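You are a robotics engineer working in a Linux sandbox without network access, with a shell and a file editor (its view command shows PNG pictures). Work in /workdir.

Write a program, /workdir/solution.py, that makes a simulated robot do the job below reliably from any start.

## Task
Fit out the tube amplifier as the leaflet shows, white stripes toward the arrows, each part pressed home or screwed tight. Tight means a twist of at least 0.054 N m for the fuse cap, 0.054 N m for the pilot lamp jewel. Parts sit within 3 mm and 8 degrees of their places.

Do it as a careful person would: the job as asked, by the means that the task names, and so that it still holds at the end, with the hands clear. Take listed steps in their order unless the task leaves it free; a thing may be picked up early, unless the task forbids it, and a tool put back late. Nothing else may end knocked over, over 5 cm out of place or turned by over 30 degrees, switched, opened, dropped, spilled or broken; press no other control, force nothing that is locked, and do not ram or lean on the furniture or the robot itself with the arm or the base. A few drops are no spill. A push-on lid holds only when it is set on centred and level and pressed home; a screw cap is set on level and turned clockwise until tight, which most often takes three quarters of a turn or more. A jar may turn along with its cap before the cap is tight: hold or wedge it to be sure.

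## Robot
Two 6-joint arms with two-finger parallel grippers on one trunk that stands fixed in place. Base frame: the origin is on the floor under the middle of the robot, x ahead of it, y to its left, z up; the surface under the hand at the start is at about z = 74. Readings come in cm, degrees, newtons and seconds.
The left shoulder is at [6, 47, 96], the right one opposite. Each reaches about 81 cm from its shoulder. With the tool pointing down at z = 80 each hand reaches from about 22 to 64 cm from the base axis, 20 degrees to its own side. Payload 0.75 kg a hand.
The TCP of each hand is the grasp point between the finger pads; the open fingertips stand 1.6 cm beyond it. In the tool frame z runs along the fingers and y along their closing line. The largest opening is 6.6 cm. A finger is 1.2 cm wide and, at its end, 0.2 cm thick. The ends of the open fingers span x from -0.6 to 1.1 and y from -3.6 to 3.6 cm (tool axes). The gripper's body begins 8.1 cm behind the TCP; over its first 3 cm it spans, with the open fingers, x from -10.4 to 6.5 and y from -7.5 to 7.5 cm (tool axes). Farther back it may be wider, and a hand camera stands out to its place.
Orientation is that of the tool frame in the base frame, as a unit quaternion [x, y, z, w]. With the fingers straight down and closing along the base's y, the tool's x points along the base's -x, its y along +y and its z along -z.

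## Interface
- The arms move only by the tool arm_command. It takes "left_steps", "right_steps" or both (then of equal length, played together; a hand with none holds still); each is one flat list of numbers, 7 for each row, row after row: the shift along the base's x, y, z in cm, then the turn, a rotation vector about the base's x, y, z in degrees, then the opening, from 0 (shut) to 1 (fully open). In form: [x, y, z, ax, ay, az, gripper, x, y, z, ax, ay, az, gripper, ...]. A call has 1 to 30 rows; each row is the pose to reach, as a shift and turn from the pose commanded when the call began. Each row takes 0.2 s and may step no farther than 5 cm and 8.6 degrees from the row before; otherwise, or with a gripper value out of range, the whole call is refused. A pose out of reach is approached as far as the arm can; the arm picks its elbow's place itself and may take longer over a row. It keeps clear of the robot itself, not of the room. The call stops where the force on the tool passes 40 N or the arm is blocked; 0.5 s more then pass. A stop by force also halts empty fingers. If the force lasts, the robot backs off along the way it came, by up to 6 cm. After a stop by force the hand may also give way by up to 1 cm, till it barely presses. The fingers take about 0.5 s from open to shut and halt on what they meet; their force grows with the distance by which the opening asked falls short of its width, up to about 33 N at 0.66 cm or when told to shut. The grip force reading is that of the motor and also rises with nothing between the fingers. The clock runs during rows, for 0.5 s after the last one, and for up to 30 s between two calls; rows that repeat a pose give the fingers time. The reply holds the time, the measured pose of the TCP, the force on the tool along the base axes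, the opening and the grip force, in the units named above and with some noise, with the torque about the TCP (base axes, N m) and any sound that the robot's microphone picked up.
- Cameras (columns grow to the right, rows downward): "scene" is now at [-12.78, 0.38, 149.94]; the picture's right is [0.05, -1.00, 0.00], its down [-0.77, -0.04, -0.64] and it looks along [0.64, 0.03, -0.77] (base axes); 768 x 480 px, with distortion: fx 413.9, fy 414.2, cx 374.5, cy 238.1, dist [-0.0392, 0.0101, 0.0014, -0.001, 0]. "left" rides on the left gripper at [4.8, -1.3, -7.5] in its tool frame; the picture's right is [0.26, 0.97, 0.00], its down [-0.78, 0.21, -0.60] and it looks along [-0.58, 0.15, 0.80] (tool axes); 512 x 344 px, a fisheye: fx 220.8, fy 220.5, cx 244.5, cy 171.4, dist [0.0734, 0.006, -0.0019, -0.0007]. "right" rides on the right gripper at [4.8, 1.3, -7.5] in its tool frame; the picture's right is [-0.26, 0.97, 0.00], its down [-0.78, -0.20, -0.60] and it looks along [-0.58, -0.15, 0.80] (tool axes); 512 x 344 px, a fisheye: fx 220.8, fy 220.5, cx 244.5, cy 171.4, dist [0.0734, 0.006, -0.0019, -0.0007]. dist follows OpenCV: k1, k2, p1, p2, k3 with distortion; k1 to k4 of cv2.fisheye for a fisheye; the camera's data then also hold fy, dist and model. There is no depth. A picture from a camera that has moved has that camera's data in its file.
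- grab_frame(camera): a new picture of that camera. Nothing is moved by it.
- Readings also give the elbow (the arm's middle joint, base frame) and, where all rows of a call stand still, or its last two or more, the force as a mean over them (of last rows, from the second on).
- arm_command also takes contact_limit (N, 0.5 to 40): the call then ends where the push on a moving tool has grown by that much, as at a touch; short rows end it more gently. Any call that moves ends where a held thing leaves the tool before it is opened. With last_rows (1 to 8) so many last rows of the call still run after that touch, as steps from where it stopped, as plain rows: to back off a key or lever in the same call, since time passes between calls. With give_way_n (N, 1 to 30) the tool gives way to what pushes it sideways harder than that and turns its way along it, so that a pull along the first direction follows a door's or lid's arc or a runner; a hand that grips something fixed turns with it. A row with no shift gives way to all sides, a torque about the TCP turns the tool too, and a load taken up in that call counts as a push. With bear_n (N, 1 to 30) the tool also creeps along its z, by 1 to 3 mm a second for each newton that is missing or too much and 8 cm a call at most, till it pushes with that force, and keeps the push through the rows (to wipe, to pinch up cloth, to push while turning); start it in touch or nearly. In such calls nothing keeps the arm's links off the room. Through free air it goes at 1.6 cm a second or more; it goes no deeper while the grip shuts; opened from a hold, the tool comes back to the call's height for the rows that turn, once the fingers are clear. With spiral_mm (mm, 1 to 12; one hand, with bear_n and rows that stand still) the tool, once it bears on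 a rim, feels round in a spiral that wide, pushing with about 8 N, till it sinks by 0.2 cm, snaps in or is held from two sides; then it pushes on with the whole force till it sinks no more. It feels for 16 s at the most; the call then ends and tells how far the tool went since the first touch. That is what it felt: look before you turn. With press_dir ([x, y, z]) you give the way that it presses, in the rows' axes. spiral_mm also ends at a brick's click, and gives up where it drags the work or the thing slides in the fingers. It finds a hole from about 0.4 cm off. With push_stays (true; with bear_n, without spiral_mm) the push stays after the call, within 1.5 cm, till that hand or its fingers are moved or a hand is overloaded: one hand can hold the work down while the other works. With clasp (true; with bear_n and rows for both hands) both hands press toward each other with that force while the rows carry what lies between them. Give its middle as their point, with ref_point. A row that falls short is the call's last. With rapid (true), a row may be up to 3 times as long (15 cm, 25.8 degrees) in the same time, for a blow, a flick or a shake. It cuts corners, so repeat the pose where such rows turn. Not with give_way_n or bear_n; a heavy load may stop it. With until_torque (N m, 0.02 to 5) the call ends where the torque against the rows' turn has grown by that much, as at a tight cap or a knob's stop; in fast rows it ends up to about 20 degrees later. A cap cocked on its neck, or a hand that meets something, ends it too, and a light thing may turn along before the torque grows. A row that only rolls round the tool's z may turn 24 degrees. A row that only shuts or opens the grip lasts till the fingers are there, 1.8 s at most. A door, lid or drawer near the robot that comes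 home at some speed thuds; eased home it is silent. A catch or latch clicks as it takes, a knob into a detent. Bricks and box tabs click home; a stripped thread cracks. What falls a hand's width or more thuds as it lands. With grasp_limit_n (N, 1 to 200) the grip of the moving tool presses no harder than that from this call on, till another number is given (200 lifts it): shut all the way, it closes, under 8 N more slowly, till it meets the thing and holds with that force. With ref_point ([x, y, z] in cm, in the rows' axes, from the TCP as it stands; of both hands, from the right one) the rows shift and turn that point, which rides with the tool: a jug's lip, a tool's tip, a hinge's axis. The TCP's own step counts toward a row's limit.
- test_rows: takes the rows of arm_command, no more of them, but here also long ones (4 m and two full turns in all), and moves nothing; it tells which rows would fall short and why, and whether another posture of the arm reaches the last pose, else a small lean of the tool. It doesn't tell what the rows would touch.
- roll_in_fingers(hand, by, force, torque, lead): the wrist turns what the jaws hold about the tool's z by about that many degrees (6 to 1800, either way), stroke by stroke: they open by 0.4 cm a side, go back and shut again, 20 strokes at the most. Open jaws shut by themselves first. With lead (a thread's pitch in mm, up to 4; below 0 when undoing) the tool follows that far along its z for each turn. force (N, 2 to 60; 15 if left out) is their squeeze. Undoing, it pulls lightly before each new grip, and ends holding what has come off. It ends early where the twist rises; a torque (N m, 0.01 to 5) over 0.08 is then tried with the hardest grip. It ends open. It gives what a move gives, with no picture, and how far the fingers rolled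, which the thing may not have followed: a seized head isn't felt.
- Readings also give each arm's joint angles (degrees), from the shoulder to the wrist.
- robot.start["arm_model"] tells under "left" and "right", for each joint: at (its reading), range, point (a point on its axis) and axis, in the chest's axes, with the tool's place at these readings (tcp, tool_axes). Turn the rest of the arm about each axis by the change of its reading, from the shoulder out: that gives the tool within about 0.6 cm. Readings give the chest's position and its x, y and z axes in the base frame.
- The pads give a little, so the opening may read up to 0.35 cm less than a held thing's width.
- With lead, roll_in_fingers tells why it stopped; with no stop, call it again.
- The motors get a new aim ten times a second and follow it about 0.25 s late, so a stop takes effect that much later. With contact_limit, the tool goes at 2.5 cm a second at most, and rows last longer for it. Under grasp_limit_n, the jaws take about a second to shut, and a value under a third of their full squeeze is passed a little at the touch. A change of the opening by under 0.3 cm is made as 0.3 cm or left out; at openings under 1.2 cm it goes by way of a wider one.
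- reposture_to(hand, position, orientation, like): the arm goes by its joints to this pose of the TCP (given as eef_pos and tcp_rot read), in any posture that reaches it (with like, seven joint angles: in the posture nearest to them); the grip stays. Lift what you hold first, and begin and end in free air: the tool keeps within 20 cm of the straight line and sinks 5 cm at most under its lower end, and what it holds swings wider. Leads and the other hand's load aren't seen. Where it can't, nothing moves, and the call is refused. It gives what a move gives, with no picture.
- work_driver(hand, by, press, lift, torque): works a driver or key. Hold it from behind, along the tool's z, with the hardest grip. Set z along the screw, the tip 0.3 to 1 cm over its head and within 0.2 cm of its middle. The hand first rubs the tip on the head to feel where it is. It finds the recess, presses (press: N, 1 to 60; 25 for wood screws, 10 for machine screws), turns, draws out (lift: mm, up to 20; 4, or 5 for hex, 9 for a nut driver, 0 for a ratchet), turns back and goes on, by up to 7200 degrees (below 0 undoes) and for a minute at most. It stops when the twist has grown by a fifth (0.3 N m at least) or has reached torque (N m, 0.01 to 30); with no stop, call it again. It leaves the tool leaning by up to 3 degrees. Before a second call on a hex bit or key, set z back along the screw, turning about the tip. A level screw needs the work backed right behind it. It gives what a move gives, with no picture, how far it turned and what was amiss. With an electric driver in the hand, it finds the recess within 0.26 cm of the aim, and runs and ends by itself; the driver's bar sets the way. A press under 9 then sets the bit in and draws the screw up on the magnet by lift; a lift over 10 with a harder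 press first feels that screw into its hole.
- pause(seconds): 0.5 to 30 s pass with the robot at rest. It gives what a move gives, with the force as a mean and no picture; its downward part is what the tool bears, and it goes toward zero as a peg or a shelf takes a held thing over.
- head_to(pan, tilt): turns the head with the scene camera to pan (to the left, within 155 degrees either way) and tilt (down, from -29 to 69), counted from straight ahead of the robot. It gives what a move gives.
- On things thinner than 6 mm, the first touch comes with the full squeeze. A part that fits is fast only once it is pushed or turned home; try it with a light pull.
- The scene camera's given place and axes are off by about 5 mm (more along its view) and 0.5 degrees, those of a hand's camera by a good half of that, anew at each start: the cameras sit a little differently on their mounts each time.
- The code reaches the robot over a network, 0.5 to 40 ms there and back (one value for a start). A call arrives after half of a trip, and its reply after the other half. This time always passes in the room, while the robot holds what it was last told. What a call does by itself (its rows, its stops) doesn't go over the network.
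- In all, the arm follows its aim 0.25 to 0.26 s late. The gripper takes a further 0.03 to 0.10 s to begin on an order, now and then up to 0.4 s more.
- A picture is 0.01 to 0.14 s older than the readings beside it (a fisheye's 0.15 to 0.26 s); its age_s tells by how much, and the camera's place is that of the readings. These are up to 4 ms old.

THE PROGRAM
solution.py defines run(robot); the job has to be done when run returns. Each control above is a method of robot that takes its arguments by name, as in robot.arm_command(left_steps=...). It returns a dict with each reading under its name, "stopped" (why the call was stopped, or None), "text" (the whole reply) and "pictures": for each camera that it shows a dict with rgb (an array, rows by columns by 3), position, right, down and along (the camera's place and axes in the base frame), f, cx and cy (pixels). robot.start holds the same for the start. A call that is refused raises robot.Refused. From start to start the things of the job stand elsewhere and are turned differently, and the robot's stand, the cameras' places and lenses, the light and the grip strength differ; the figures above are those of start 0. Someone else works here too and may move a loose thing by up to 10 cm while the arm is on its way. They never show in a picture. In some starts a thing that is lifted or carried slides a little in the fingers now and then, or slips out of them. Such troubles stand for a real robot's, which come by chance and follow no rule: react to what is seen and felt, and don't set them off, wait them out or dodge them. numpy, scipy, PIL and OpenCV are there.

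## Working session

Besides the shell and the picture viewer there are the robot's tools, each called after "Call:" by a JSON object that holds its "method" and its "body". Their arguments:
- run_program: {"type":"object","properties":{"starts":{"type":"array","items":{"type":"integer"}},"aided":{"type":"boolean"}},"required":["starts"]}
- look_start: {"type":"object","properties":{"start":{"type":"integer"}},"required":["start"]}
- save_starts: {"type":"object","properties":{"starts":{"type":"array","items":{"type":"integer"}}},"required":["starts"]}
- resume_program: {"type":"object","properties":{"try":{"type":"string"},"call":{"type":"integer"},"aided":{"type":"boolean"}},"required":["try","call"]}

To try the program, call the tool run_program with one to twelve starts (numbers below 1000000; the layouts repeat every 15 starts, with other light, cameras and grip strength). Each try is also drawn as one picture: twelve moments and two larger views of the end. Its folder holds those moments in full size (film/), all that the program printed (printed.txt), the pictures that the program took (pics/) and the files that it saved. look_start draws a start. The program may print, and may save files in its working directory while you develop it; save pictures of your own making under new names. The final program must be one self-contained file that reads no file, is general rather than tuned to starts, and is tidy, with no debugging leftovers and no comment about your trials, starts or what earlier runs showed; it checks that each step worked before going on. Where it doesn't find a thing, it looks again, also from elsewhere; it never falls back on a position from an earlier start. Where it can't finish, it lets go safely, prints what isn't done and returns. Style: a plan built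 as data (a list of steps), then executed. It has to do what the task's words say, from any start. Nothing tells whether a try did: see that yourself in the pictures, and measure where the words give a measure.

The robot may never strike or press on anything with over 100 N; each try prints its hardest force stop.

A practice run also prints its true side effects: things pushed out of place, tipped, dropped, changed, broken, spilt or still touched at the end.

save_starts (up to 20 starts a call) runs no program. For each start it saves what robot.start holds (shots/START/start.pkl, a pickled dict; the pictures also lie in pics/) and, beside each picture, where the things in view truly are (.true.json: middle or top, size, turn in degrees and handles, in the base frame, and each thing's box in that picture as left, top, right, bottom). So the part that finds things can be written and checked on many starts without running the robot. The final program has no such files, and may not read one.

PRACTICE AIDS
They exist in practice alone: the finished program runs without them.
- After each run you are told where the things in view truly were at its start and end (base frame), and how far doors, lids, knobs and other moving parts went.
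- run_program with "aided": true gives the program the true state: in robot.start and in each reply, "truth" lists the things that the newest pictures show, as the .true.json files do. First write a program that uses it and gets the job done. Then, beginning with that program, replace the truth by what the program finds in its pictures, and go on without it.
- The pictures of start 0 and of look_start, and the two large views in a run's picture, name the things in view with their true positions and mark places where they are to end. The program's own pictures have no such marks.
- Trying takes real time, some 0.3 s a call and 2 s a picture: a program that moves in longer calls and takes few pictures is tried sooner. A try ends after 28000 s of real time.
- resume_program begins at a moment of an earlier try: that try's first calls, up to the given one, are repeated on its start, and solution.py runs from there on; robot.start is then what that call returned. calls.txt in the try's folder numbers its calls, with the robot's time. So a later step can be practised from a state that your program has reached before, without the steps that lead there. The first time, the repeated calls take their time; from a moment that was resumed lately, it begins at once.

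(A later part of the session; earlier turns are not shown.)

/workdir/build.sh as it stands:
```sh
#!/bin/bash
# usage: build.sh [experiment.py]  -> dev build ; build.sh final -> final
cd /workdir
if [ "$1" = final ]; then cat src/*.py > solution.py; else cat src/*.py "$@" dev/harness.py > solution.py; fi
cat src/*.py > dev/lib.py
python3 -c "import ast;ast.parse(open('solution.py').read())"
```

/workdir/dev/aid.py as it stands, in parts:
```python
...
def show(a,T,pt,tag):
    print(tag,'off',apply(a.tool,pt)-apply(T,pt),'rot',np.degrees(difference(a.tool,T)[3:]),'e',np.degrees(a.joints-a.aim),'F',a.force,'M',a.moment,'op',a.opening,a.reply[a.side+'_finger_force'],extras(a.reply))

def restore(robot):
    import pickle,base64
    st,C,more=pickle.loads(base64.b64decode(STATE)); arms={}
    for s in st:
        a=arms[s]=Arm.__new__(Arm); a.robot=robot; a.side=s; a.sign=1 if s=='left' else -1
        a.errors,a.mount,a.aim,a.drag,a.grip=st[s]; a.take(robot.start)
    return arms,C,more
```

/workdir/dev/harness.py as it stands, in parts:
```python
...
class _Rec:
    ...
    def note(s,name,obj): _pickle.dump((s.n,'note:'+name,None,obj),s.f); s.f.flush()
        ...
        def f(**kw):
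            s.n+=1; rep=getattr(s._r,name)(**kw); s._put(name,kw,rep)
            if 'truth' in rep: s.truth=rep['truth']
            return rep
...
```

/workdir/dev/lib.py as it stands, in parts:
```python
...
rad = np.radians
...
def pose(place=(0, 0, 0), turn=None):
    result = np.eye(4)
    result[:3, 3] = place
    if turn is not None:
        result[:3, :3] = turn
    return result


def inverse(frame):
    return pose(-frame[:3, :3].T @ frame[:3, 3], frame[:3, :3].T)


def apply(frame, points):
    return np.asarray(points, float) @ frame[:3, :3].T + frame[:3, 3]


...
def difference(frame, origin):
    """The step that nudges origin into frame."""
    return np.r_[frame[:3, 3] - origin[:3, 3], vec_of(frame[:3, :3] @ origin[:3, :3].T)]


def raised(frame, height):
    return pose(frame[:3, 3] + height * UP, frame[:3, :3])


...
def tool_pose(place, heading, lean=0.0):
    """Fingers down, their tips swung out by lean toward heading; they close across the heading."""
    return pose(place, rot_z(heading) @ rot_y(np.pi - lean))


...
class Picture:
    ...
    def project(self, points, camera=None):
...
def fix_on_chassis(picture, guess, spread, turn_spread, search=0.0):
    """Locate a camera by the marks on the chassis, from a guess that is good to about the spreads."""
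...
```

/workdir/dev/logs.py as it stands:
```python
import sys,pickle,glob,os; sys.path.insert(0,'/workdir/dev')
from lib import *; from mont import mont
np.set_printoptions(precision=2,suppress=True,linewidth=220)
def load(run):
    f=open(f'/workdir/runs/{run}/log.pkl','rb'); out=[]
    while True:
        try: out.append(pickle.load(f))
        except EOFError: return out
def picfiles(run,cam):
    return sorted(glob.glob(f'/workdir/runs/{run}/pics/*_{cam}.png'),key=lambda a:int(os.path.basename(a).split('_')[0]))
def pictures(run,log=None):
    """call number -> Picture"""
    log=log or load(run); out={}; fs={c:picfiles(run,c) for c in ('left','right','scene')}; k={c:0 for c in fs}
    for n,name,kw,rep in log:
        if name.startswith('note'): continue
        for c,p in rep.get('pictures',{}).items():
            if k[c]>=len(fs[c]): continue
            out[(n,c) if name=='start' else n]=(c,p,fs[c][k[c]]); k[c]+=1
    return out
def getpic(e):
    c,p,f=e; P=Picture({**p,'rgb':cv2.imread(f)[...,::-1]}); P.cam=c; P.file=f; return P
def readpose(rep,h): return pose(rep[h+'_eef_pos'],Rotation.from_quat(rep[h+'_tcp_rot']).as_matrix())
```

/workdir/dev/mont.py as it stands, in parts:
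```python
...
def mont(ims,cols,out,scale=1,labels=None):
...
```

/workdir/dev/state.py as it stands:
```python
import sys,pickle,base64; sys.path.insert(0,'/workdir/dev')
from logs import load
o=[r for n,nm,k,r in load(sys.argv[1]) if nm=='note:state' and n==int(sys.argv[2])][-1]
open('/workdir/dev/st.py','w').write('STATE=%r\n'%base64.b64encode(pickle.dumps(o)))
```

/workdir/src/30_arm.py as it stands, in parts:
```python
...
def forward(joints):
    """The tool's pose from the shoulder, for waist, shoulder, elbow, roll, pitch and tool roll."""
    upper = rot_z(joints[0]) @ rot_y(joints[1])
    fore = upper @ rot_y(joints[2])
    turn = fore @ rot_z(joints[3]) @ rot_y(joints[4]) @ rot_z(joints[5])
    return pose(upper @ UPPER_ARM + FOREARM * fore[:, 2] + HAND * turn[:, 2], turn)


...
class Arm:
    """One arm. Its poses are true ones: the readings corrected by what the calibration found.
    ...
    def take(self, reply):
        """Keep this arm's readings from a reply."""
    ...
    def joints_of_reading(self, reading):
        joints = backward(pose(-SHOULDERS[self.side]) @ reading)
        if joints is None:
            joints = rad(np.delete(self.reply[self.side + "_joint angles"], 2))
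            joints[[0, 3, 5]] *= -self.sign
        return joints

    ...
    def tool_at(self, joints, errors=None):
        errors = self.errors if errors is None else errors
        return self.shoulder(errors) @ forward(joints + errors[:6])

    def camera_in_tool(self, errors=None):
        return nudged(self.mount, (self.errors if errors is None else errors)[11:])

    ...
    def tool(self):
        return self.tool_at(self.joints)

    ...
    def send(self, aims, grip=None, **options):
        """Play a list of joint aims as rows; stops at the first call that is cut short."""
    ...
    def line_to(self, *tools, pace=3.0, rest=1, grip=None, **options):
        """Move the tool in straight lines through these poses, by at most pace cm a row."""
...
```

```bash
cd /workdir; cat >> dev/logs.py <<'E'
class FakeRobot:
    def __init__(s,start): s.start=start
def arms_of(log,n=None):
    st=[r for k,nm,kw,r in log if nm=='note:state' and (n is None or k<=n)][-1]; arms={}
    for s in st[0]:
        a=arms[s]=Arm.__new__(Arm); a.side=s; a.sign=1 if s=='left' else -1
        a.errors,a.mount,a.aim,a.drag=st[0][s][:4]; a.take(log[0][3])
    return (arms,)+tuple(st[1:])
def posed(e,arms):
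    p=getpic(e); a=arms[p.cam]; p.joints=a.joints_of_reading(p.pose@inverse(a.mount)); p.tool=a.tool_at(p.joints); p.pose=p.tool@a.camera_in_tool(); return p
def canvas(p,s=3,gamma=0.7):
    im=np.clip(255*(p.rgb[...,::-1]/255.)**gamma,0,255).astype(np.uint8); return cv2.resize(im,None,fx=s,fy=s,interpolation=cv2.INTER_CUBIC)
def draw(im,px,s=3,col=(0,255,0),closed=False):
    cv2.polylines(im,[np.round(((np.asarray(px)+.5)*s-.5)*16).astype(np.int32)],closed,col,1,cv2.LINE_AA,4)
def ring(r,z,n=40):
    a=np.linspace(0,2*np.pi,n); return np.c_[r*np.cos(a),r*np.sin(a),z+0*a]
def truth_at(log,n):
    return [r for k,nm,kw,r in log if k<=n and not nm.startswith('note') and 'truth' in r][-1]['truth']
E
python3 - <<'E'
import sys; sys.path.insert(0,'dev')
from logs import *
run='010_start4'; log=load(run); P=pictures(run,log); arms,C,more=arms_of(log); L=arms['left']
print(np.degrees(L.errors[:6]),L.errors[6:9],np.degrees(L.errors[9:11]),L.errors[11:14],np.degrees(L.errors[14:]))
ims=[]
for k in P:
    if not isinstance(k,int): continue
    p=posed(P[k],arms); f=fix_on_chassis(p,inverse(C)@p.pose,0.5,rad(2))
    print(k,f and (f.marks,difference(C@f.camera,p.pose)*[1,1,1,57,57,57]))
    if k>20:
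        im=canvas(p,2)
        for t in truth_at(log,k):
            if 'power' in t['name']:
                F=pose([*t['centre'][:2],t['centre'][2]-4.05])
                for r,z in((1.6,0),(1.6,2),(1.5,8.4),(.4,-1.4)): draw(im,p.project(apply(F,ring(r,z))),2)
        if 28<k:
            for r,z in((1.6,0),(1.6,2),(1.5,8.4),(.4,-1.4)): draw(im,p.project(apply(p.tool@more['held'],ring(r,z))),2,(0,0,255))
        o=1.46 if k>30 else 2.2
        for sg in(-1,1): draw(im,p.project(apply(p.tool,[[0.81,sg*o,1.31],[-.13,sg*o,1.31],[-3.39,sg*(o+1.2),-5.65]])),2,(255,255,0))
        ims.append((k,im[:520,260:760]))
mont([i for k,i in ims],3,'v/a.png',1,[k for k,i in ims])
E
```

```text
[-1.61  0.6  -0.61  3.56 -1.06  1.12] [-0.09  0.1   0.05] [ 0.18 -0.17] [-0.2  -0.02  0.09] [0.08 0.03 0.01]
5 (32, array([ 0.02,  0.02,  0.02,  0.04,  0.08, -0.03]))
7 (19, array([ 0.01,  0.01, -0.03, -0.06,  0.01,  0.03]))
9 (32, array([-0.01, -0.01, -0.07,  0.02, -0.14,  0.02]))
11 (8, array([ 0.04, -0.03,  0.06,  0.03,  0.15,  0.1 ]))
13 (10, array([ 0.06,  0.01,  0.06,  0.05,  0.1 , -0.07]))
15 (15, array([-0.03, -0.  ,  0.04, -0.  , -0.03,  0.02]))
17 (34, array([ 0.02,  0.01, -0.  ,  0.03,  0.04,  0.01]))
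19 (23, array([-0.07, -0.06,  0.05, -0.04,  0.04, -0.01]))
23 None
34 None
36 None
38 None
43 (20, array([ 0.04,  0.04,  0.03,  0.  ,  0.02, -0.13]))
59 (17, array([-0.05,  0.03,  0.05,  0.02,  0.03, -0.01]))
62 (21, array([-0.08,  0.05,  0.01,  0.21, -0.09, -0.06]))
```

View /workdir/v/a.png

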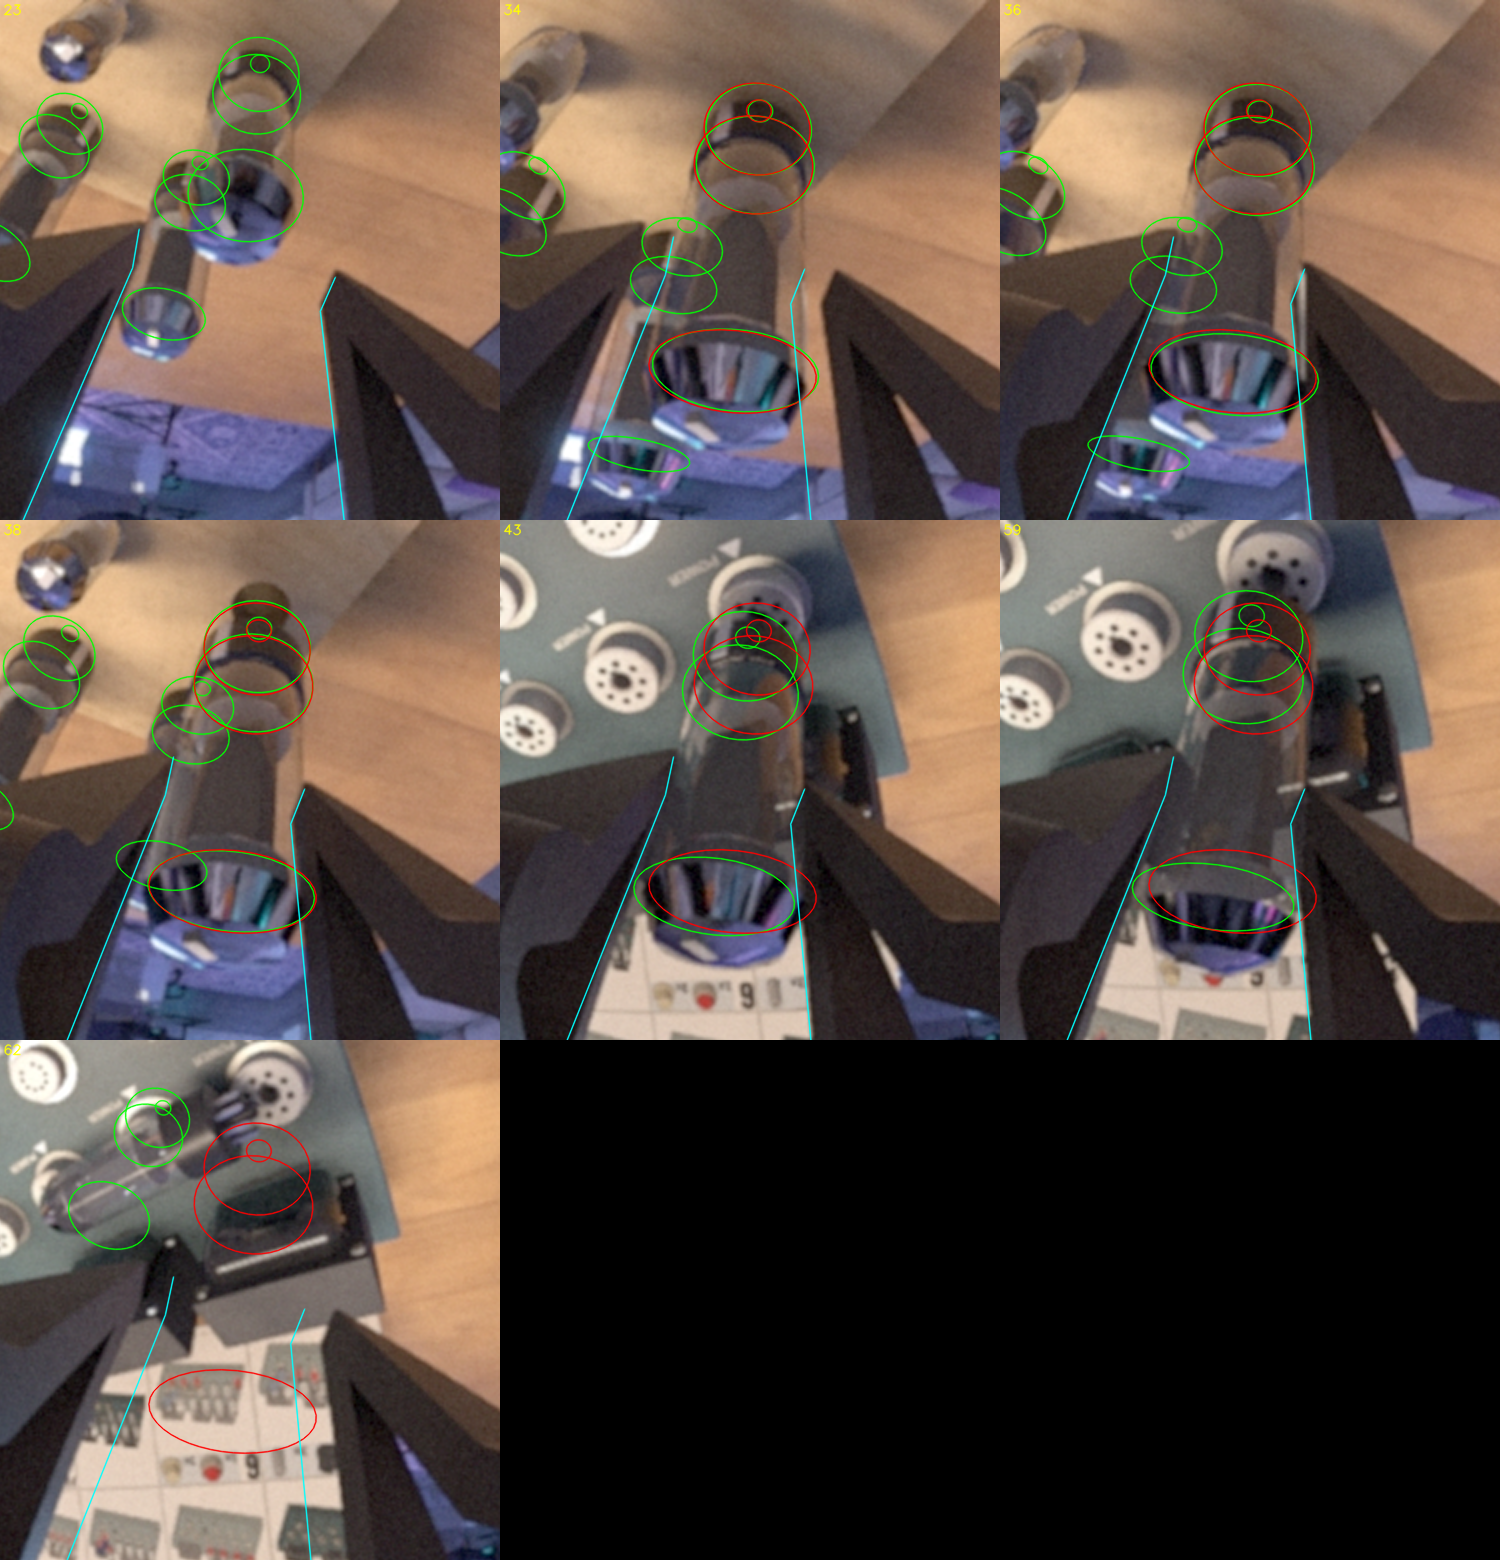

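```bash
cd /workdir; cat > dev/e8.py <<'E'
def run(robot):
    arms,C,more=restore(robot); L=arms['left']
    for xy,hd,ln in [((42,50),0,0),((50,52),0,45),((42,50),60,40)]:
        T=tool_pose([*xy,74],rad(hd),rad(ln))@pose([-.3,0,-1.4])
        L.line_to(raised(T,10),raised(T,2),grip=0); L.line_to(raised(T,0.2),pace=0.5,rest=2); show(L,T,[.3,0,1.4],'near')
        base=L.aim.copy(); A=forward(base); J=np.array([difference(forward(base+1e-5*a),A)/1e-5 for a in np.eye(6)]).T
        tip=apply(A,[.3,0,1.4]); Jt=J[:3]+np.cross(J[3:].T,tip-A[:3,3]).T
        K=np.array([100,265,227,100,150,100.])
        for f in (0,5,10,15,20,25,30,20,10,0):
            aim=base+0.01*Jt.T@np.array([0,0,-f])/K
            L.send([aim]*4); show(L,T,[.3,0,1.4],'f %d'%f); robot.note('press',(f,L.joints,L.aim,L.force,L.moment,Jt))
            if L.reply['stopped']: break
        L.line_to(raised(T,10))
    T=tool_pose([50,52,74],0,rad(45))@pose([-.3,0,-1.4]); pt=[.3,0,1.4]
    L.line_to(raised(T,2)); L.line_to(raised(T,0.3),pace=0.5,rest=2); show(L,T,pt,'near')
    L.send([L.aim]*10,bear_n=15,press_dir=[0,0,-1]); show(L,T,pt,'bear'); print(L.reply['clock'])
    L.send([L.aim]*3); show(L,T,pt,'after')
    L.line_to(raised(T,3)); show(L,T,pt,'up 3');L.line_to(raised(T,0.3),pace=0.5,rest=2); show(L,T,pt,'near'); print(L.reply['clock'])
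    L.send([L.aim]*10,bear_n=15,press_dir=[0,0,-1],spiral_mm=4); show(L,T,pt,'spiral'); print(L.reply['clock'])
    L.send([L.aim]*3); show(L,T,pt,'after')
    L.line_to(raised(T,3)); show(L,T,pt,'up 3')
    L.line_to(raised(T,2),pace=0.5); L.line_to(raised(T,-3),pace=0.5,contact_limit=6); show(L,T,pt,'contact')
    L.send([L.aim]*3); show(L,T,pt,'after')
    L.line_to(raised(T,10))
E
python3 dev/state.py 010_start4 20; ./build.sh dev/aid.py dev/st.py dev/e8.py
```

```text
(no output)
```

Call:
{"method": "resume_program", "body": {"try": "010_start4", "call": 20}}

```text
start 4: the program ran to its end; ended at 55 s after 13 calls; force stops 0; side effects: none; picture: runs/011_start4/film.png
truly, at the start (base frame, cm): amplifier chassis middle [49.8, -2.7, 80.1], turned -89.0 degrees; glass fuse middle [53.6, -32.9, 76.0], turned -83.0 degrees; power tube middle [66.0, 39.0, 80.2], turned -87.0 degrees; power tube middle [64.2, 32.8, 80.2], turned -142.0 degrees; power tube middle [62.4, 26.7, 80.2], turned -107.0 degrees; power tube middle [60.3, 40.7, 80.2], turned -52.0 degrees; rectifier tube middle [59.6, -35.6, 81.0], turned -108.0 degrees; plug-in capacitor middle [58.8, -28.9, 79.2], turned -53.0 degrees; plug-in capacitor middle [60.3, -41.8, 79.2], turned -133.0 degrees; preamp tube middle [58.5, 34.5, 78.3], turned -127.0 degrees; tube shield middle [39.7, 23.9, 77.1], turned -105.0 degrees; control knob middle [29.2, -13.6, 75.0], turned -65.0 degrees; preamp tube middle [56.7, 28.4, 78.3], turned -67.0 degrees; tube shield middle [34.6, 15.3, 77.1], turned -114.0 degrees; control knob middle [38.7, -25.6, 75.0], turned -102.0 degrees; preamp tube middle [51.3, 30.0, 78.3], turned -97.0 degrees
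truly, at the end (base frame, cm): amplifier chassis middle [49.8, -2.7, 80.1], turned -89.0 degrees; glass fuse middle [53.6, -32.9, 76.0], turned -83.0 degrees; power tube middle [66.0, 39.0, 80.2], turned -87.0 degrees; power tube middle [64.2, 32.8, 80.2], turned -142.0 degrees; power tube middle [62.4, 26.7, 80.2], turned -107.0 degrees; power tube middle [60.3, 40.7, 80.2], turned -52.0 degrees; rectifier tube middle [59.6, -35.6, 81.0], turned -108.0 degrees; plug-in capacitor middle [58.8, -28.9, 79.2], turned -53.0 degrees; plug-in capacitor middle [60.3, -41.8, 79.2], turned -133.0 degrees; preamp tube middle [58.5, 34.5, 78.3], turned -127.0 degrees; tube shield middle [39.7, 23.9, 77.1], turned -105.0 degrees; control knob middle [29.2, -13.6, 75.0], turned -65.0 degrees; preamp tube middle [56.7, 28.4, 78.3], turned -67.0 degrees; tube shield middle [34.6, 15.3, 77.1], turned -114.0 degrees; control knob middle [38.7, -25.6, 75.0], turned -102.0 degrees; preamp tube middle [51.3, 30.0, 78.3], turned -97.0 degrees
near off [-0.01 -0.03  0.22] rot [0.06 0.07 0.47] e [ 0.7  -1.74  1.27 -0.58  0.51  0.46] F [-10.6  -0.3   9.7] M [-0.1   0.36  0.07] op 0.0 25.5 
f 0 off [ 0.02 -0.04  0.22] rot [0.06 0.07 0.47] e [ 0.68 -1.71  1.21 -0.58  0.54  0.44] F [-11.7   0.4   9.7] M [-0.11  0.27  0.04] op 0.0 25.5 
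f 5 off [ 0.03 -0.03  0.22] rot [0.18 0.07 0.35] e [ 0.63 -2.09  0.98 -0.4   0.56  0.35] F [-14.7   0.7  14.7] M [ 0.05 -0.25  0.03] op 0.0 25.3 
f 10 off [ 0.03 -0.02  0.22] rot [0.18 0.07 0.35] e [ 0.64 -2.48  0.77 -0.41  0.58  0.36] F [-6.9  2.6 17.6] M [-0.02  0.15 -0.01] op 0.0 25.4 
f 15 off [ 0.03 -0.01  0.22] rot [0.29 0.18 0.47] e [ 0.58 -2.83  0.47 -0.22  0.74  0.01] F [-7.7  0.4 19.8] M [-0.02 -0.12 -0.01] op 0.0 25.7 
f 20 off [ 0.04 -0.01  0.22] rot [0.4  0.06 0.47] e [ 0.52 -3.27  0.36 -0.06  0.58 -0.18] F [-6.7  3.  27.1] M [-0.03  0.32  0.01] op 0.0 25.9 
f 25 off [ 0.04 -0.    0.22] rot [0.4  0.06 0.47] e [ 0.53 -3.66  0.15 -0.07  0.59 -0.17] F [-3.8  1.5 32. ] M [ 0.11  0.45 -0.12] op 0.0 25.9 
f 30 off [0.05 0.01 0.21] rot [0.4  0.06 0.47] e [ 0.55 -4.02 -0.08 -0.08  0.61 -0.15] F [ 2.6  3.8 36.1] M [ 0.04  0.64 -0.13] op 0.0 26.1 
f 20 off [ 0.05 -0.    0.21] rot [0.4  0.06 0.47] e [ 0.53 -3.24  0.34 -0.06  0.58 -0.17] F [-1.2  3.6 30.2] M [ 0.12  0.51 -0.15] op 0.0 25.4 
f 10 off [ 0.05 -0.01  0.21] rot [0.4  0.06 0.47] e [ 0.52 -2.46  0.75 -0.04  0.54 -0.18] F [-12.1   3.4  20.4] M [ 0.01 -0.24  0.03] op 0.0 25.9 
f 0 off [ 0.04 -0.03  0.21] rot [0.41 0.28 0.47] e [ 0.48 -1.59  0.98  0.03  0.83 -0.26] F [-20.2   1.8  14.2] M [ 0.07 -0.2   0.03] op 0.0 25.5 
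Traceback (most recent call last):
  File "solution.py", line 559, in run
    try: _run(r)
         ~~~~^^^
  File "solution.py", line 514, in run
    L.line_to(raised(T,10),raised(T,2),grip=0); L.line_to(raised(T,0.2),pace=0.5,rest=2); show(L,T,[.3,0,1.4],'near')
    ~~~~~~~~~^^^^^^^^^^^^^^^^^^^^^^^^^^^^^^^^^
  File "solution.py", line 402, in line_to
    raise Trouble(f"the {self.side} arm can't reach there")
<run_path>.Trouble: the left arm can't reach there
real time 14, cpu 1, calls 13
```

```bash
cd /workdir; ls runs | tail -2; cut -c1-330 runs/011*/printed.txt
```

```text
010_start4
011_start4
near off [-0.01 -0.03  0.22] rot [0.06 0.07 0.47] e [ 0.7  -1.74  1.27 -0.58  0.51  0.46] F [-10.6  -0.3   9.7] M [-0.1   0.36  0.07] op 0.0 25.5 
f 0 off [ 0.02 -0.04  0.22] rot [0.06 0.07 0.47] e [ 0.68 -1.71  1.21 -0.58  0.54  0.44] F [-11.7   0.4   9.7] M [-0.11  0.27  0.04] op 0.0 25.5 
f 5 off [ 0.03 -0.03  0.22] rot [0.18 0.07 0.35] e [ 0.63 -2.09  0.98 -0.4   0.56  0.35] F [-14.7   0.7  14.7] M [ 0.05 -0.25  0.03] op 0.0 25.3 
f 10 off [ 0.03 -0.02  0.22] rot [0.18 0.07 0.35] e [ 0.64 -2.48  0.77 -0.41  0.58  0.36] F [-6.9  2.6 17.6] M [-0.02  0.15 -0.01] op 0.0 25.4 
f 15 off [ 0.03 -0.01  0.22] rot [0.29 0.18 0.47] e [ 0.58 -2.83  0.47 -0.22  0.74  0.01] F [-7.7  0.4 19.8] M [-0.02 -0.12 -0.01] op 0.0 25.7 
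f 20 off [ 0.04 -0.01  0.22] rot [0.4  0.06 0.47] e [ 0.52 -3.27  0.36 -0.06  0.58 -0.18] F [-6.7  3.  27.1] M [-0.03  0.32  0.01] op 0.0 25.9 
f 25 off [ 0.04 -0.    0.22] rot [0.4  0.06 0.47] e [ 0.53 -3.66  0.15 -0.07  0.59 -0.17] F [-3.8  1.5 32. ] M [ 0.11  0.45 -0.12] op 0.0 25.9 
f 30 off [0.05 0.01 0.21] rot [0.4  0.06 0.47] e [ 0.55 -4.02 -0.08 -0.08  0.61 -0.15] F [ 2.6  3.8 36.1] M [ 0.04  0.64 -0.13] op 0.0 26.1 
f 20 off [ 0.05 -0.    0.21] rot [0.4  0.06 0.47] e [ 0.53 -3.24  0.34 -0.06  0.58 -0.17] F [-1.2  3.6 30.2] M [ 0.12  0.51 -0.15] op 0.0 25.4 
f 10 off [ 0.05 -0.01  0.21] rot [0.4  0.06 0.47] e [ 0.52 -2.46  0.75 -0.04  0.54 -0.18] F [-12.1   3.4  20.4] M [ 0.01 -0.24  0.03] op 0.0 25.9 
f 0 off [ 0.04 -0.03  0.21] rot [0.41 0.28 0.47] e [ 0.48 -1.59  0.98  0.03  0.83 -0.26] F [-20.2   1.8  14.2] M [ 0.07 -0.2   0.03] op 0.0 25.5 
Traceback (most recent call last):
  File "solution.py", line 559, in run
    try: _run(r)
         ~~~~^^^
  File "solution.py", line 514, in run
    L.line_to(raised(T,10),raised(T,2),grip=0); L.line_to(raised(T,0.2),pace=0.5,rest=2); show(L,T,[.3,0,1.4],'near')
    ~~~~~~~~~^^^^^^^^^^^^^^^^^^^^^^^^^^^^^^^^^
  File "solution.py", line 402, in line_to
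    raise Trouble(f"the {self.side} arm can't reach there")
<run_path>.Trouble: the left arm can't reach there
real time 14, cpu 1, calls 13
```

```bash
cd /workdir; sed -i 's/for xy,hd,ln in \[((42,50),0,0),((50,52),0,45),((42,50),60,40)\]/for xy,hd,ln in [((70,58),10,40),((50,55),70,30)]/; s/T=tool_pose(\[50,52,74\],0,rad(45))/T=tool_pose([60,56,74],rad(10),rad(20))/; s/\.3,0,-1\.4/.3,0,-1.6/g; s/\.3,0,1\.4/.3,0,1.6/g; s/L.line_to(raised(T,10),raised(T,2),grip=0)/L.line_to(raised(T,22),raised(T,2),grip=0)/; s/        L.line_to(raised(T,10))/        L.line_to(raised(T,22))/' dev/e8.py; ./build.sh dev/aid.py dev/st.py dev/e8.py
```

```text
(no output)
```

Call:
{"method": "resume_program", "body": {"try": "010_start4", "call": 20}}

```text
start 4: the program ran to its end; ended at 119 s after 40 calls; force stops 1, the hardest at 40 N; side effects: none; picture: runs/012_start4/film.png
truly, at the start (base frame, cm): amplifier chassis middle [49.8, -2.7, 80.1], turned -89.0 degrees; glass fuse middle [53.6, -32.9, 76.0], turned -83.0 degrees; power tube middle [66.0, 39.0, 80.2], turned -87.0 degrees; power tube middle [64.2, 32.8, 80.2], turned -142.0 degrees; power tube middle [62.4, 26.7, 80.2], turned -107.0 degrees; power tube middle [60.3, 40.7, 80.2], turned -52.0 degrees; rectifier tube middle [59.6, -35.6, 81.0], turned -108.0 degrees; plug-in capacitor middle [58.8, -28.9, 79.2], turned -53.0 degrees; plug-in capacitor middle [60.3, -41.8, 79.2], turned -133.0 degrees; preamp tube middle [58.5, 34.5, 78.3], turned -127.0 degrees; tube shield middle [39.7, 23.9, 77.1], turned -105.0 degrees; control knob middle [29.2, -13.6, 75.0], turned -65.0 degrees; preamp tube middle [56.7, 28.4, 78.3], turned -67.0 degrees; tube shield middle [34.6, 15.3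, 77.1], turned -114.0 degrees; control knob middle [38.7, -25.6, 75.0], turned -102.0 degrees; preamp tube middle [51.3, 30.0, 78.3], turned -97.0 degrees
truly, at the end (base frame, cm): amplifier chassis middle [49.8, -2.7, 80.1], turned -89.0 degrees; power tube middle [66.0, 39.0, 80.2], turned -87.0 degrees; power tube middle [64.2, 32.8, 80.2], turned -142.0 degrees; power tube middle [62.4, 26.7, 80.2], turned -107.0 degrees; power tube middle [60.3, 40.7, 80.2], turned -52.0 degrees; rectifier tube middle [59.6, -35.6, 81.0], turned -108.0 degrees; plug-in capacitor middle [58.8, -28.9, 79.2], turned -53.0 degrees; plug-in capacitor middle [60.3, -41.8, 79.2], turned -133.0 degrees; preamp tube middle [58.5, 34.5, 78.3], turned -127.0 degrees; tube shield middle [39.7, 23.9, 77.1], turned -105.0 degrees; control knob middle [29.2, -13.6, 75.0], turned -65.0 degrees; preamp tube middle [56.7, 28.4, 78.3], turned -67.0 degrees; tube shield middle [34.6, 15.3, 77.1], turned -114.0 degrees; control knob middle [38.7, -25.6, 75.0], turned -102.0 degrees; preamp tube middle [51.3, 30.0, 78.3], turned -97.0 degrees; tube shield middle [32.2, 26.9, 77.1], turned -117.0 degrees
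op 0.05 1.5 stops so far: 1, the hardest at 40 N
f 10 off [-0.1  -0.01  0.32] rot [ 0.18 -0.34 -0.19] e [-0.33 -2.46 -0.23  0.75  0.65 -0.03] F [-5.7 -0.5 14.1] M [-0.09 -0.18 -0.18] op 0.05 2.1 stops so far: 1, the hardest at 40 N
f 0 off [-0.11 -0.01  0.32] rot [ 0.1  -0.34  0.14] e [-0.33 -1.5   0.13  0.15  0.66 -0.06] F [-12.4  -1.4   5.9] M [-0.18 -0.15 -0.23] op 0.05 1.5 stops so far: 1, the hardest at 40 N
near off [ 0.04 -0.04  0.21] rot [-0.12  0.52  0.11] e [ 0.61 -0.31 -1.49 -0.87  1.66  0.91] F [-12.8  -2.3   7.2] M [-0.14  0.36  0.05] op 0.0 0.0 stops so far: 1, the hardest at 40 N
bear off [ 0.15 -0.03  0.16] rot [-0.12  0.18  0.2 ] e [ 0.61 -0.21 -1.46 -0.91  1.2   0.84] F [-20.7  -2.4  18.2] M [-0.01  0.05  0.05] op 0.0 0.4 stops so far: 1, the hardest at 40 N
89.4
after off [ 0.15 -0.03  0.16] rot [-0.12  0.18  0.2 ] e [ 0.61 -0.21 -1.46 -0.91  1.2   0.84] F [-20.3  -2.6  18.3] M [-0.06  0.16  0.06] op 0.0 0.2 stops so far: 1, the hardest at 40 N
up 3 off [0.02 0.11 2.29] rot [-0.04  0.21 -0.26] e [ 0.51  3.27 -2.78 -0.97  0.05  1.11] F [15.5  2.2 -7.5] M [ 0.1  -0.29 -0.01] op 0.0 0.0 stops so far: 1, the hardest at 40 N
near off [-0.24 -0.02  0.23] rot [0.04 0.41 0.34] e [ 0.7   0.39 -1.2  -0.22  0.56  0.34] F [0.8 2.6 7.4] M [-0.18  0.36  0.01] op 0.0 0.1 stops so far: 1, the hardest at 40 N
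94.0
spiral off [-1.1  -0.48  0.29] rot [ 0.55 -3.32  0.16] e [ 0.37 -2.22  5.4  -0.02 -7.19 -0.06] F [ 1.7  4.5 12. ] M [ 0.29 -0.46 -0.08] op 0.05 2.0 the left tool went since the first touch: [-0.96, -0.46, 0.02] | stops so far: 1, the hardest at 40 N
110.2
after off [-1.1  -0.48  0.29] rot [ 0.57 -3.32  0.05] e [ 0.38 -2.22  5.4  -0.09 -7.2   0.12] F [ 2.6  4.6 12.1] M [ 0.31 -0.48 -0.07] op 0.05 1.4 stops so far: 1, the hardest at 40 N
up 3 off [-0.78 -0.65  2.05] rot [-0.77  2.23 -0.2 ] e [-0.3   1.01  2.67 -0.46  0.32 -0.04] F [-5.9 -1.4 -4.1] M [ 0.13 -0.26 -0.01] op 0.0 0.1 stops so far: 1, the hardest at 40 N
contact off [ 0.09 -0.18  0.2 ] rot [ 0.09 -0.41  0.31] e [0. 0. 0. 0. 0. 0.] F [0.6 1.  0.1] M [-0.02 -0.31  0.04] op 0.0 0.1 stops so far: 1, the hardest at 40 N | stopped in row 6 (left hand): the force on the tool changed by as much as was asked; the commanded pose now lies on the row's line, as far along as the tool got
after off [ 0.08 -0.18  0.21] rot [ 0.09 -0.41  0.31] e [ 0.   -0.03  0.03 -0.   -0.    0.  ] F [ 0.2  0.  -0.9] M [ 0.03 -0.3   0.06] op 0.0 0.0 stops so far: 1, the hardest at 40 N
real time 52, cpu 1, calls 40
```

```bash
cd /workdir; cut -c1-430 runs/012*/printed.txt | head -14
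```

```text
near off [0.   0.15 0.37] rot [ 0.11 -0.05 -0.08] e [ 0.32 -1.47  1.52 -1.05 -0.69  1.38] F [-24.8  -3.1  13.5] M [-0.15  0.28  0.03] op 0.0 25.7 
f 0 off [0.06 0.15 0.37] rot [ 0.12 -0.16 -0.08] e [ 0.31 -1.41  1.44 -1.07 -0.78  1.4 ] F [-22.   -2.9  12.7] M [-0.09  0.26  0.01] op 0.0 25.2 
f 5 off [0.07 0.17 0.38] rot [-0.07 -0.21  0.11] e [ 0.34 -2.1   0.95 -1.28 -1.03  1.35] F [-7.8 -0.7 14.5] M [ 0.02  0.14 -0.03] op 0.0 26.1 
f 10 off [0.08 0.16 0.39] rot [ 0.04 -0.31  0.13] e [ 0.3  -2.8   0.55 -0.77 -1.46  0.85] F [-14.4  -1.8  18.7] M [ 0.01 -0.23 -0.01] op 0.0 25.9 
f 15 off [0.07 0.16 0.4 ] rot [ 0.02 -0.16 -0.11] e [ 0.36 -3.51 -0.03 -1.66 -1.44  1.95] F [-13.   -2.4  21.9] M [ 0.16 -0.4  -0.01] op 0.0 24.9 
f 20 off [0.07 0.17 0.4 ] rot [ 0.32 -0.15 -0.02] e [ 0.25 -4.21 -0.45  0.01 -1.77  0.34] F [ 1.8  3.3 26.6] M [-0.07  0.3   0.  ] op 0.0 26.0 
f 25 off [0.06 0.17 0.41] rot [ 0.18 -0.3   0.06] e [ 0.29 -4.96 -0.76 -0.45 -2.25  0.66] F [ 8.4  2.1 28.7] M [ 0.09  0.25 -0.16] op 0.0 25.7 
f 30 off [0.06 0.17 0.41] rot [ 0.28 -0.3   0.09] e [ 0.25 -5.68 -1.19  0.12 -2.53  0.1 ] F [15.9  4.7 31.6] M [0.   0.19 0.02] op 0.0 25.2 
f 20 off [0.07 0.16 0.41] rot [ 0.23 -0.16  0.19] e [ 0.22 -4.22 -0.46  0.42 -1.74 -0.29] F [-13.2  -1.   25.8] M [ 0.11 -0.5  -0.04] op 0.0 25.8 
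f 10 off [0.1  0.17 0.36] rot [0.32 0.31 0.25] e [ 0.15 -2.63 -0.09  1.2  -0.41 -1.03] F [-28.4  -3.9  24. ] M [-0.05 -0.17  0.04] op 0.0 25.2 
f 0 off [ 0.36 -0.07  0.39] rot [ 0.2   0.1  -0.27] e [0. 0. 0. 0. 0. 0.] F [6.3 0.1 0.9] M [-0.01  0.22 -0.01] op 0.0 0.4 stops so far: 1, the hardest at 40 N | stopped in row 2 (left hand): the force on the tool passed its limit at 40 N (the readings are from after the stop); the commanded pose is now the measured one
near off [-0.14  0.    0.36] rot [-0.13 -0.28  0.41] e [-0.22 -1.6   0.08 -0.38  0.7   0.28] F [-11.9  -0.9   8.6] M [0.08 0.25 0.16] op 0.05 1.7 stops so far: 1, the hardest at 40 N
f 0 off [-0.11 -0.    0.36] rot [-0.17 -0.43  0.36] e [-0.21 -1.62  0.14 -0.22  0.54  0.11] F [-11.2  -1.2   7.8] M [0.05 0.21 0.17] op 0.05 1.1 stops so far: 1, the hardest at 40 N
f 5 off [-0.1  -0.02  0.31] rot [-0.14 -0.54  0.42] e [-0.25 -1.99 -0.09  0.15  0.56 -0.23] F [-14.9  -1.5  13.9] M [-0.21 -0.12 -0.15] op 0.07 2.0 stops so far: 1, the hardest at 40 N
```

```bash
cd /workdir; python3 - <<'E'
import sys; sys.path.insert(0,'dev')
from logs import *
def jac(q):
    T=forward(q); return np.array([difference(forward(q+1e-5*a),T)/1e-5 for a in np.eye(6)]).T*np.r_[[.01]*3,1,1,1][:,None]
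D=[r for run in('011_start4','012_start4') for n,nm,k,r in load(run) if nm=='note:press']
for a,b in((0,10),(10,19),(20,30)):
    S=D[a:b]; E=np.array([np.degrees(d[1]-d[2]) for d in S]); TQ=np.array([jac(d[1]).T@np.r_[d[3],d[4]] for d in S])
    print('q',np.degrees(S[0][1]))
    for e,t,d in zip(E,TQ,S): print(d[0],e,t)
    print('k',[ (np.polyfit(rad(E[:,j]),TQ[:,j],1)[0]).round(0) for j in range(6)])
E
```

```text
q [  6.07  26.78 117.73  -3.72  36.81   3.  ]
0 [ 0.68 -1.71  1.21 -0.58  0.54  0.44] [ 0.54 -0.84  3.78  0.15  2.63 -0.05]
5 [ 0.63 -2.09  0.98 -0.4   0.56  0.35] [ 0.73 -2.57  3.71  0.28  2.7  -0.02]
10 [ 0.64 -2.48  0.77 -0.41  0.58  0.36] [ 1.13 -4.82  0.09  0.37  1.52  0.  ]
15 [ 0.58 -2.83  0.47 -0.22  0.74  0.01] [ 0.37 -5.67 -0.1   0.1   1.5   0.01]
20 [ 0.52 -3.27  0.36 -0.06  0.58 -0.18] [ 1.29 -8.11 -1.46  0.36  1.68 -0.02]
25 [ 0.53 -3.66  0.15 -0.07  0.59 -0.17] [  0.53 -10.3   -3.39   0.31   1.29   0.1 ]
30 [ 0.55 -4.02 -0.08 -0.08  0.61 -0.15] [  1.15 -12.92  -6.82   0.43   0.17   0.11]
20 [ 0.53 -3.24  0.34 -0.06  0.58 -0.17] [  1.17 -10.17  -4.27   0.55   0.76   0.13]
10 [ 0.52 -2.46  0.75 -0.04  0.54 -0.18] [ 1.61 -5.18  1.48  0.51  2.15 -0.02]
0 [ 0.48 -1.59  0.98  0.03  0.83 -0.26] [ 1.28 -1.25  6.22  0.52  3.81 -0.02]
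k [np.float64(-198.0), np.float64(284.0), np.float64(529.0), np.float64(29.0), np.float64(245.0), np.float64(-6.0)]
q [11.31 52.59 75.07 -3.1  13.44 -1.78]
0 [ 0.31 -1.41  1.44 -1.07 -0.78  1.4 ] [ 0.89 -3.3   3.16  0.04  2.11 -0.03]
5 [ 0.34 -2.1   0.95 -1.28 -1.03  1.35] [ 0.49 -7.53 -2.5   0.08 -0.49  0.05]
10 [ 0.3  -2.8   0.55 -0.77 -1.46  0.85] [ 0.63 -9.2  -2.12  0.01 -0.34 -0.01]
15 [ 0.36 -3.51 -0.03 -1.66 -1.44  1.95] [  0.08 -11.7   -3.91   0.05  -1.12   0.06]
20 [ 0.25 -4.21 -0.45  0.01 -1.77  0.34] [  1.85 -17.16 -10.17   0.09  -3.43  -0.01]
25 [ 0.29 -4.96 -0.76 -0.45 -2.25  0.66] [  0.12 -19.85 -13.13   0.17  -4.73   0.21]
30 [ 0.25 -5.68 -1.19  0.12 -2.53  0.1 ] [  1.01 -23.34 -16.89   0.03  -6.37   0.01]
20 [ 0.22 -4.22 -0.46  0.42 -1.74 -0.29] [  0.95 -14.29  -5.43   0.09  -1.72   0.04]
10 [ 0.15 -2.63 -0.09  1.2  -0.41 -1.03] [ 1.08 -9.63  0.8  -0.01  1.34 -0.08]
k [np.float64(-283.0), np.float64(259.0), np.float64(382.0), np.float64(-1.0), np.float64(221.0), np.float64(2.0)]
q [  -1.2    34.76  108.19   45.96   39.57 -114.45]
0 [-0.21 -1.62  0.14 -0.22  0.54  0.11] [ 0.59 -0.82  3.27 -0.62  2.19 -0.05]
5 [-0.25 -1.99 -0.09  0.15  0.56 -0.23] [ 0.44 -2.97  3.24 -0.49  2.45  0.05]
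10 [-0.29 -2.38 -0.41  0.35  0.79 -0.34] [-0.66 -6.29 -0.41  0.    1.54  0.01]
15 [-0.26 -2.88 -0.59  0.57  0.77 -0.06] [-0.4  -7.02 -0.7   0.35  1.82  0.09]
20 [-0.3  -3.31 -0.9   0.73  1.   -0.06] [ 0.22 -8.41 -0.91  0.55  2.15  0.09]
25 [-0.42 -3.76 -0.96  1.58  1.06 -0.89] [ -1.17 -11.56  -6.68   1.41   0.47  -0.1 ]
30 [-0.36 -4.3  -1.05  1.86  0.87 -0.58] [ -1.34 -13.64  -7.97   1.97   0.58   0.05]
20 [-0.38 -3.38 -0.59  1.53  0.72 -0.57] [-0.88 -8.83 -3.35  1.06  1.08  0.19]
10 [-0.33 -2.46 -0.23  0.75  0.65 -0.03] [ 0.08 -4.99 -0.67  0.4   1.13  0.06]
0 [-0.33 -1.5   0.13  0.15  0.66 -0.06] [ 0.2  -0.13  3.79 -0.66  1.73  0.11]
k [np.float64(450.0), np.float64(268.0), np.float64(472.0), np.float64(71.0), np.float64(-119.0), np.float64(3.0)]
```

```bash
cd /workdir; cat > dev/e8.py <<'E'
def run(robot):
    arms,C,more=restore(robot); L=arms['left']; pt=np.array([.3,0,1.6])
    for xy,hd,ln in [((50,55),10,0)]:
        T=tool_pose([*xy,74],rad(hd),rad(ln))@pose(-pt)
        L.line_to(raised(T,22),raised(T,2),grip=0); L.line_to(raised(T,0.6),pace=0.5,rest=2); L.line_to(raised(T,0.0),pace=0.3,rest=2);show(L,T,pt,'near')
        base=L.aim.copy(); A=forward(base); J=np.array([difference(forward(base+1e-5*a),A)/1e-5 for a in np.eye(6)]).T
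        tip=apply(A,pt); Jt=J[:3]+np.cross(J[3:].T,tip-A[:3,3]).T
        K=np.array([265,265,350,100,150,100.]); q0=L.joints.copy(); print(np.degrees(q0),Jt)
        base=base+0.01*Jt.T@np.array([0,0,-18])/K
        for j in (4,3,0):
          for d in (0,1,2,3,2,1,0,-1,-2,-3,-2,-1,0):
            aim=base+np.eye(6)[j]*rad(d)*(0.5 if j==0 else 1)
            L.send([aim]*3); print(j,d,'dq',np.degrees(L.joints-q0),'tip',apply(L.tool,pt)-apply(T,pt),'F',L.force,'M',L.moment)
            if L.reply['stopped']: break
        L.line_to(raised(T,22))
E
./build.sh dev/aid.py dev/st.py dev/e8.py
```

```text
(no output)
```

Call:
{"method": "resume_program", "body": {"try": "010_start4", "call": 20}}

```text
start 4: the program ran to its end; ended at 85 s after 39 calls; force stops 1, the hardest at 46 N; side effects: none; picture: runs/013_start4/film.png
truly, at the start (base frame, cm): amplifier chassis middle [49.8, -2.7, 80.1], turned -89.0 degrees; glass fuse middle [53.6, -32.9, 76.0], turned -83.0 degrees; power tube middle [66.0, 39.0, 80.2], turned -87.0 degrees; power tube middle [64.2, 32.8, 80.2], turned -142.0 degrees; power tube middle [62.4, 26.7, 80.2], turned -107.0 degrees; power tube middle [60.3, 40.7, 80.2], turned -52.0 degrees; rectifier tube middle [59.6, -35.6, 81.0], turned -108.0 degrees; plug-in capacitor middle [58.8, -28.9, 79.2], turned -53.0 degrees; plug-in capacitor middle [60.3, -41.8, 79.2], turned -133.0 degrees; preamp tube middle [58.5, 34.5, 78.3], turned -127.0 degrees; tube shield middle [39.7, 23.9, 77.1], turned -105.0 degrees; control knob middle [29.2, -13.6, 75.0], turned -65.0 degrees; preamp tube middle [56.7, 28.4, 78.3], turned -67.0 degrees; tube shield middle [34.6, 15.3, 77.1], turned -114.0 degrees; control knob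 middle [38.7, -25.6, 75.0], turned -102.0 degrees; preamp tube middle [51.3, 30.0, 78.3], turned -97.0 degrees
truly, at the end (base frame, cm): amplifier chassis middle [49.8, -2.7, 80.1], turned -89.0 degrees; power tube middle [66.0, 39.0, 80.2], turned -87.0 degrees; power tube middle [64.2, 32.8, 80.2], turned -142.0 degrees; power tube middle [62.4, 26.7, 80.2], turned -107.0 degrees; power tube middle [60.3, 40.7, 80.2], turned -52.0 degrees; rectifier tube middle [59.6, -35.6, 81.0], turned -108.0 degrees; plug-in capacitor middle [58.8, -28.9, 79.2], turned -53.0 degrees; plug-in capacitor middle [60.3, -41.8, 79.2], turned -133.0 degrees; preamp tube middle [58.5, 34.5, 78.3], turned -127.0 degrees; tube shield middle [39.7, 23.9, 77.1], turned -105.0 degrees; control knob middle [29.2, -13.6, 75.0], turned -65.0 degrees; preamp tube middle [56.7, 28.4, 78.3], turned -67.0 degrees; tube shield middle [34.6, 15.3, 77.1], turned -114.0 degrees; control knob middle [38.7, -25.6, 75.0], turned -102.0 degrees; preamp tube middle [51.3, 30.0, 78.3], turned -97.0 degrees; tube shield middle [32.2, 26.9, 77.1], turned -117.0 degrees
2 dq [-0.75  0.1  -0.12  1.95  0.67 -0.46] tip [-0.29 -0.12 -0.01] F [-5.6 -7.6 32.4] M [-0.07  0.42 -0.12]
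3 1 dq [-0.55  0.06 -0.07  1.33  0.6   0.16] tip [-0.29 -0.13 -0.01] F [-16.8  -7.2  31.9] M [ 0.1  -0.3  -0.23]
3 0 dq [-0.17  0.1  -0.09  0.25  0.55  0.12] tip [-0.27 -0.15 -0.03] F [-15.   -5.6  29.5] M [ 0.13 -0.31 -0.17]
3 -1 dq [ 0.15  0.13 -0.14 -0.67  0.65  0.  ] tip [-0.28 -0.16 -0.03] F [-16.3  -4.2  28.3] M [ 0.21 -0.32 -0.13]
3 -2 dq [ 0.37  0.1  -0.08 -1.3   0.55 -0.04] tip [-0.27 -0.16 -0.03] F [-17.7  -2.2  30.4] M [ 0.31 -0.25 -0.12]
3 -3 dq [ 0.43  0.15 -0.21 -1.43  0.75 -0.36] tip [-0.27 -0.16 -0.02] F [-15.5   0.8  31. ] M [ 0.24 -0.05 -0.21]
3 -2 dq [ 0.43  0.17 -0.21 -1.44  0.73 -0.36] tip [-0.27 -0.16 -0.03] F [-4.4  0.2 31.2] M [ 0.07  0.45 -0.14]
3 -1 dq [ 0.27  0.16 -0.17 -0.98  0.66 -0.36] tip [-0.27 -0.16 -0.05] F [-2.6  0.2 31.7] M [-0.1   0.41  0.07]
3 0 dq [-0.01  0.18 -0.23 -0.2   0.75 -0.46] tip [-0.27 -0.15 -0.04] F [-12.3  -4.7  28.5] M [ 0.03 -0.38  0.16]
0 0 dq [-0.01  0.16 -0.23 -0.2   0.76 -0.46] tip [-0.27 -0.15 -0.03] F [-13.1  -5.8  29.1] M [ 0.03 -0.33  0.14]
0 1 dq [-0.    0.12 -0.12 -0.22  0.58 -0.33] tip [-0.27 -0.15 -0.04] F [ 1.7 -4.3 30.5] M [ 0.02  0.37 -0.02]
0 2 dq [ 0.05  0.13 -0.13 -0.37  0.6  -0.17] tip [-0.27 -0.15 -0.04] F [-7.4 -8.7 27.9] M [ 0.14 -0.28 -0.06]
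0 3 dq [ 0.03  0.13 -0.13 -0.37  0.6  -0.19] tip [-0.27 -0.16 -0.04] F [ -9.3 -13.1  28.1] M [ 0.02 -0.25 -0.08]
0 2 dq [ 0.04  0.07 -0.01 -0.4   0.42 -0.4 ] tip [-0.27 -0.17 -0.04] F [-15.1 -10.9  27.5] M [-0.08 -0.42 -0.03]
0 1 dq [ 0.05  0.13 -0.13 -0.38  0.59 -0.41] tip [-0.27 -0.15 -0.04] F [-6.4 -5.9 30.2] M [-0.24  0.34  0.07]
0 0 dq [-0.02  0.14 -0.2  -0.2   0.76 -0.48] tip [-0.28 -0.16 -0.02] F [-15.1  -5.   27.3] M [-0.01 -0.07  0.1 ]
0 -1 dq [-0.    0.1  -0.1  -0.21  0.59 -0.1 ] tip [-0.28 -0.15 -0.03] F [-5.4 -1.1 29.4] M [-0.15  0.36  0.12]
0 -2 dq [-0.16  0.1  -0.09  0.24  0.54 -0.11] tip [-0.27 -0.14 -0.03] F [-13.6  -0.7  29.4] M [-0.02  0.01  0.15]
0 -3 dq [-0.38  0.13 -0.16  0.86  0.64 -0.62] tip [-0.26 -0.14 -0.02] F [-17.7   2.2  29.7] M [ 0.15 -0.26  0.09]
0 -2 dq [-0.39  0.12 -0.16  0.86  0.64 -0.63] tip [-0.26 -0.15 -0.02] F [-14.5  -0.5  29.3] M [ 0.11 -0.17  0.04]
0 -1 dq [-0.34  0.13 -0.17  0.71  0.66 -0.48] tip [-0.27 -0.15 -0.03] F [-11.7  -1.8  29.9] M [ 0.12  0.01 -0.08]
0 0 dq [-0.23  0.1  -0.1   0.39  0.54 -0.15] tip [-0.26 -0.15 -0.03] F [-9.2 -2.6 30.2] M [ 0.08  0.05 -0.17]
real time 35, cpu 1, calls 39
```

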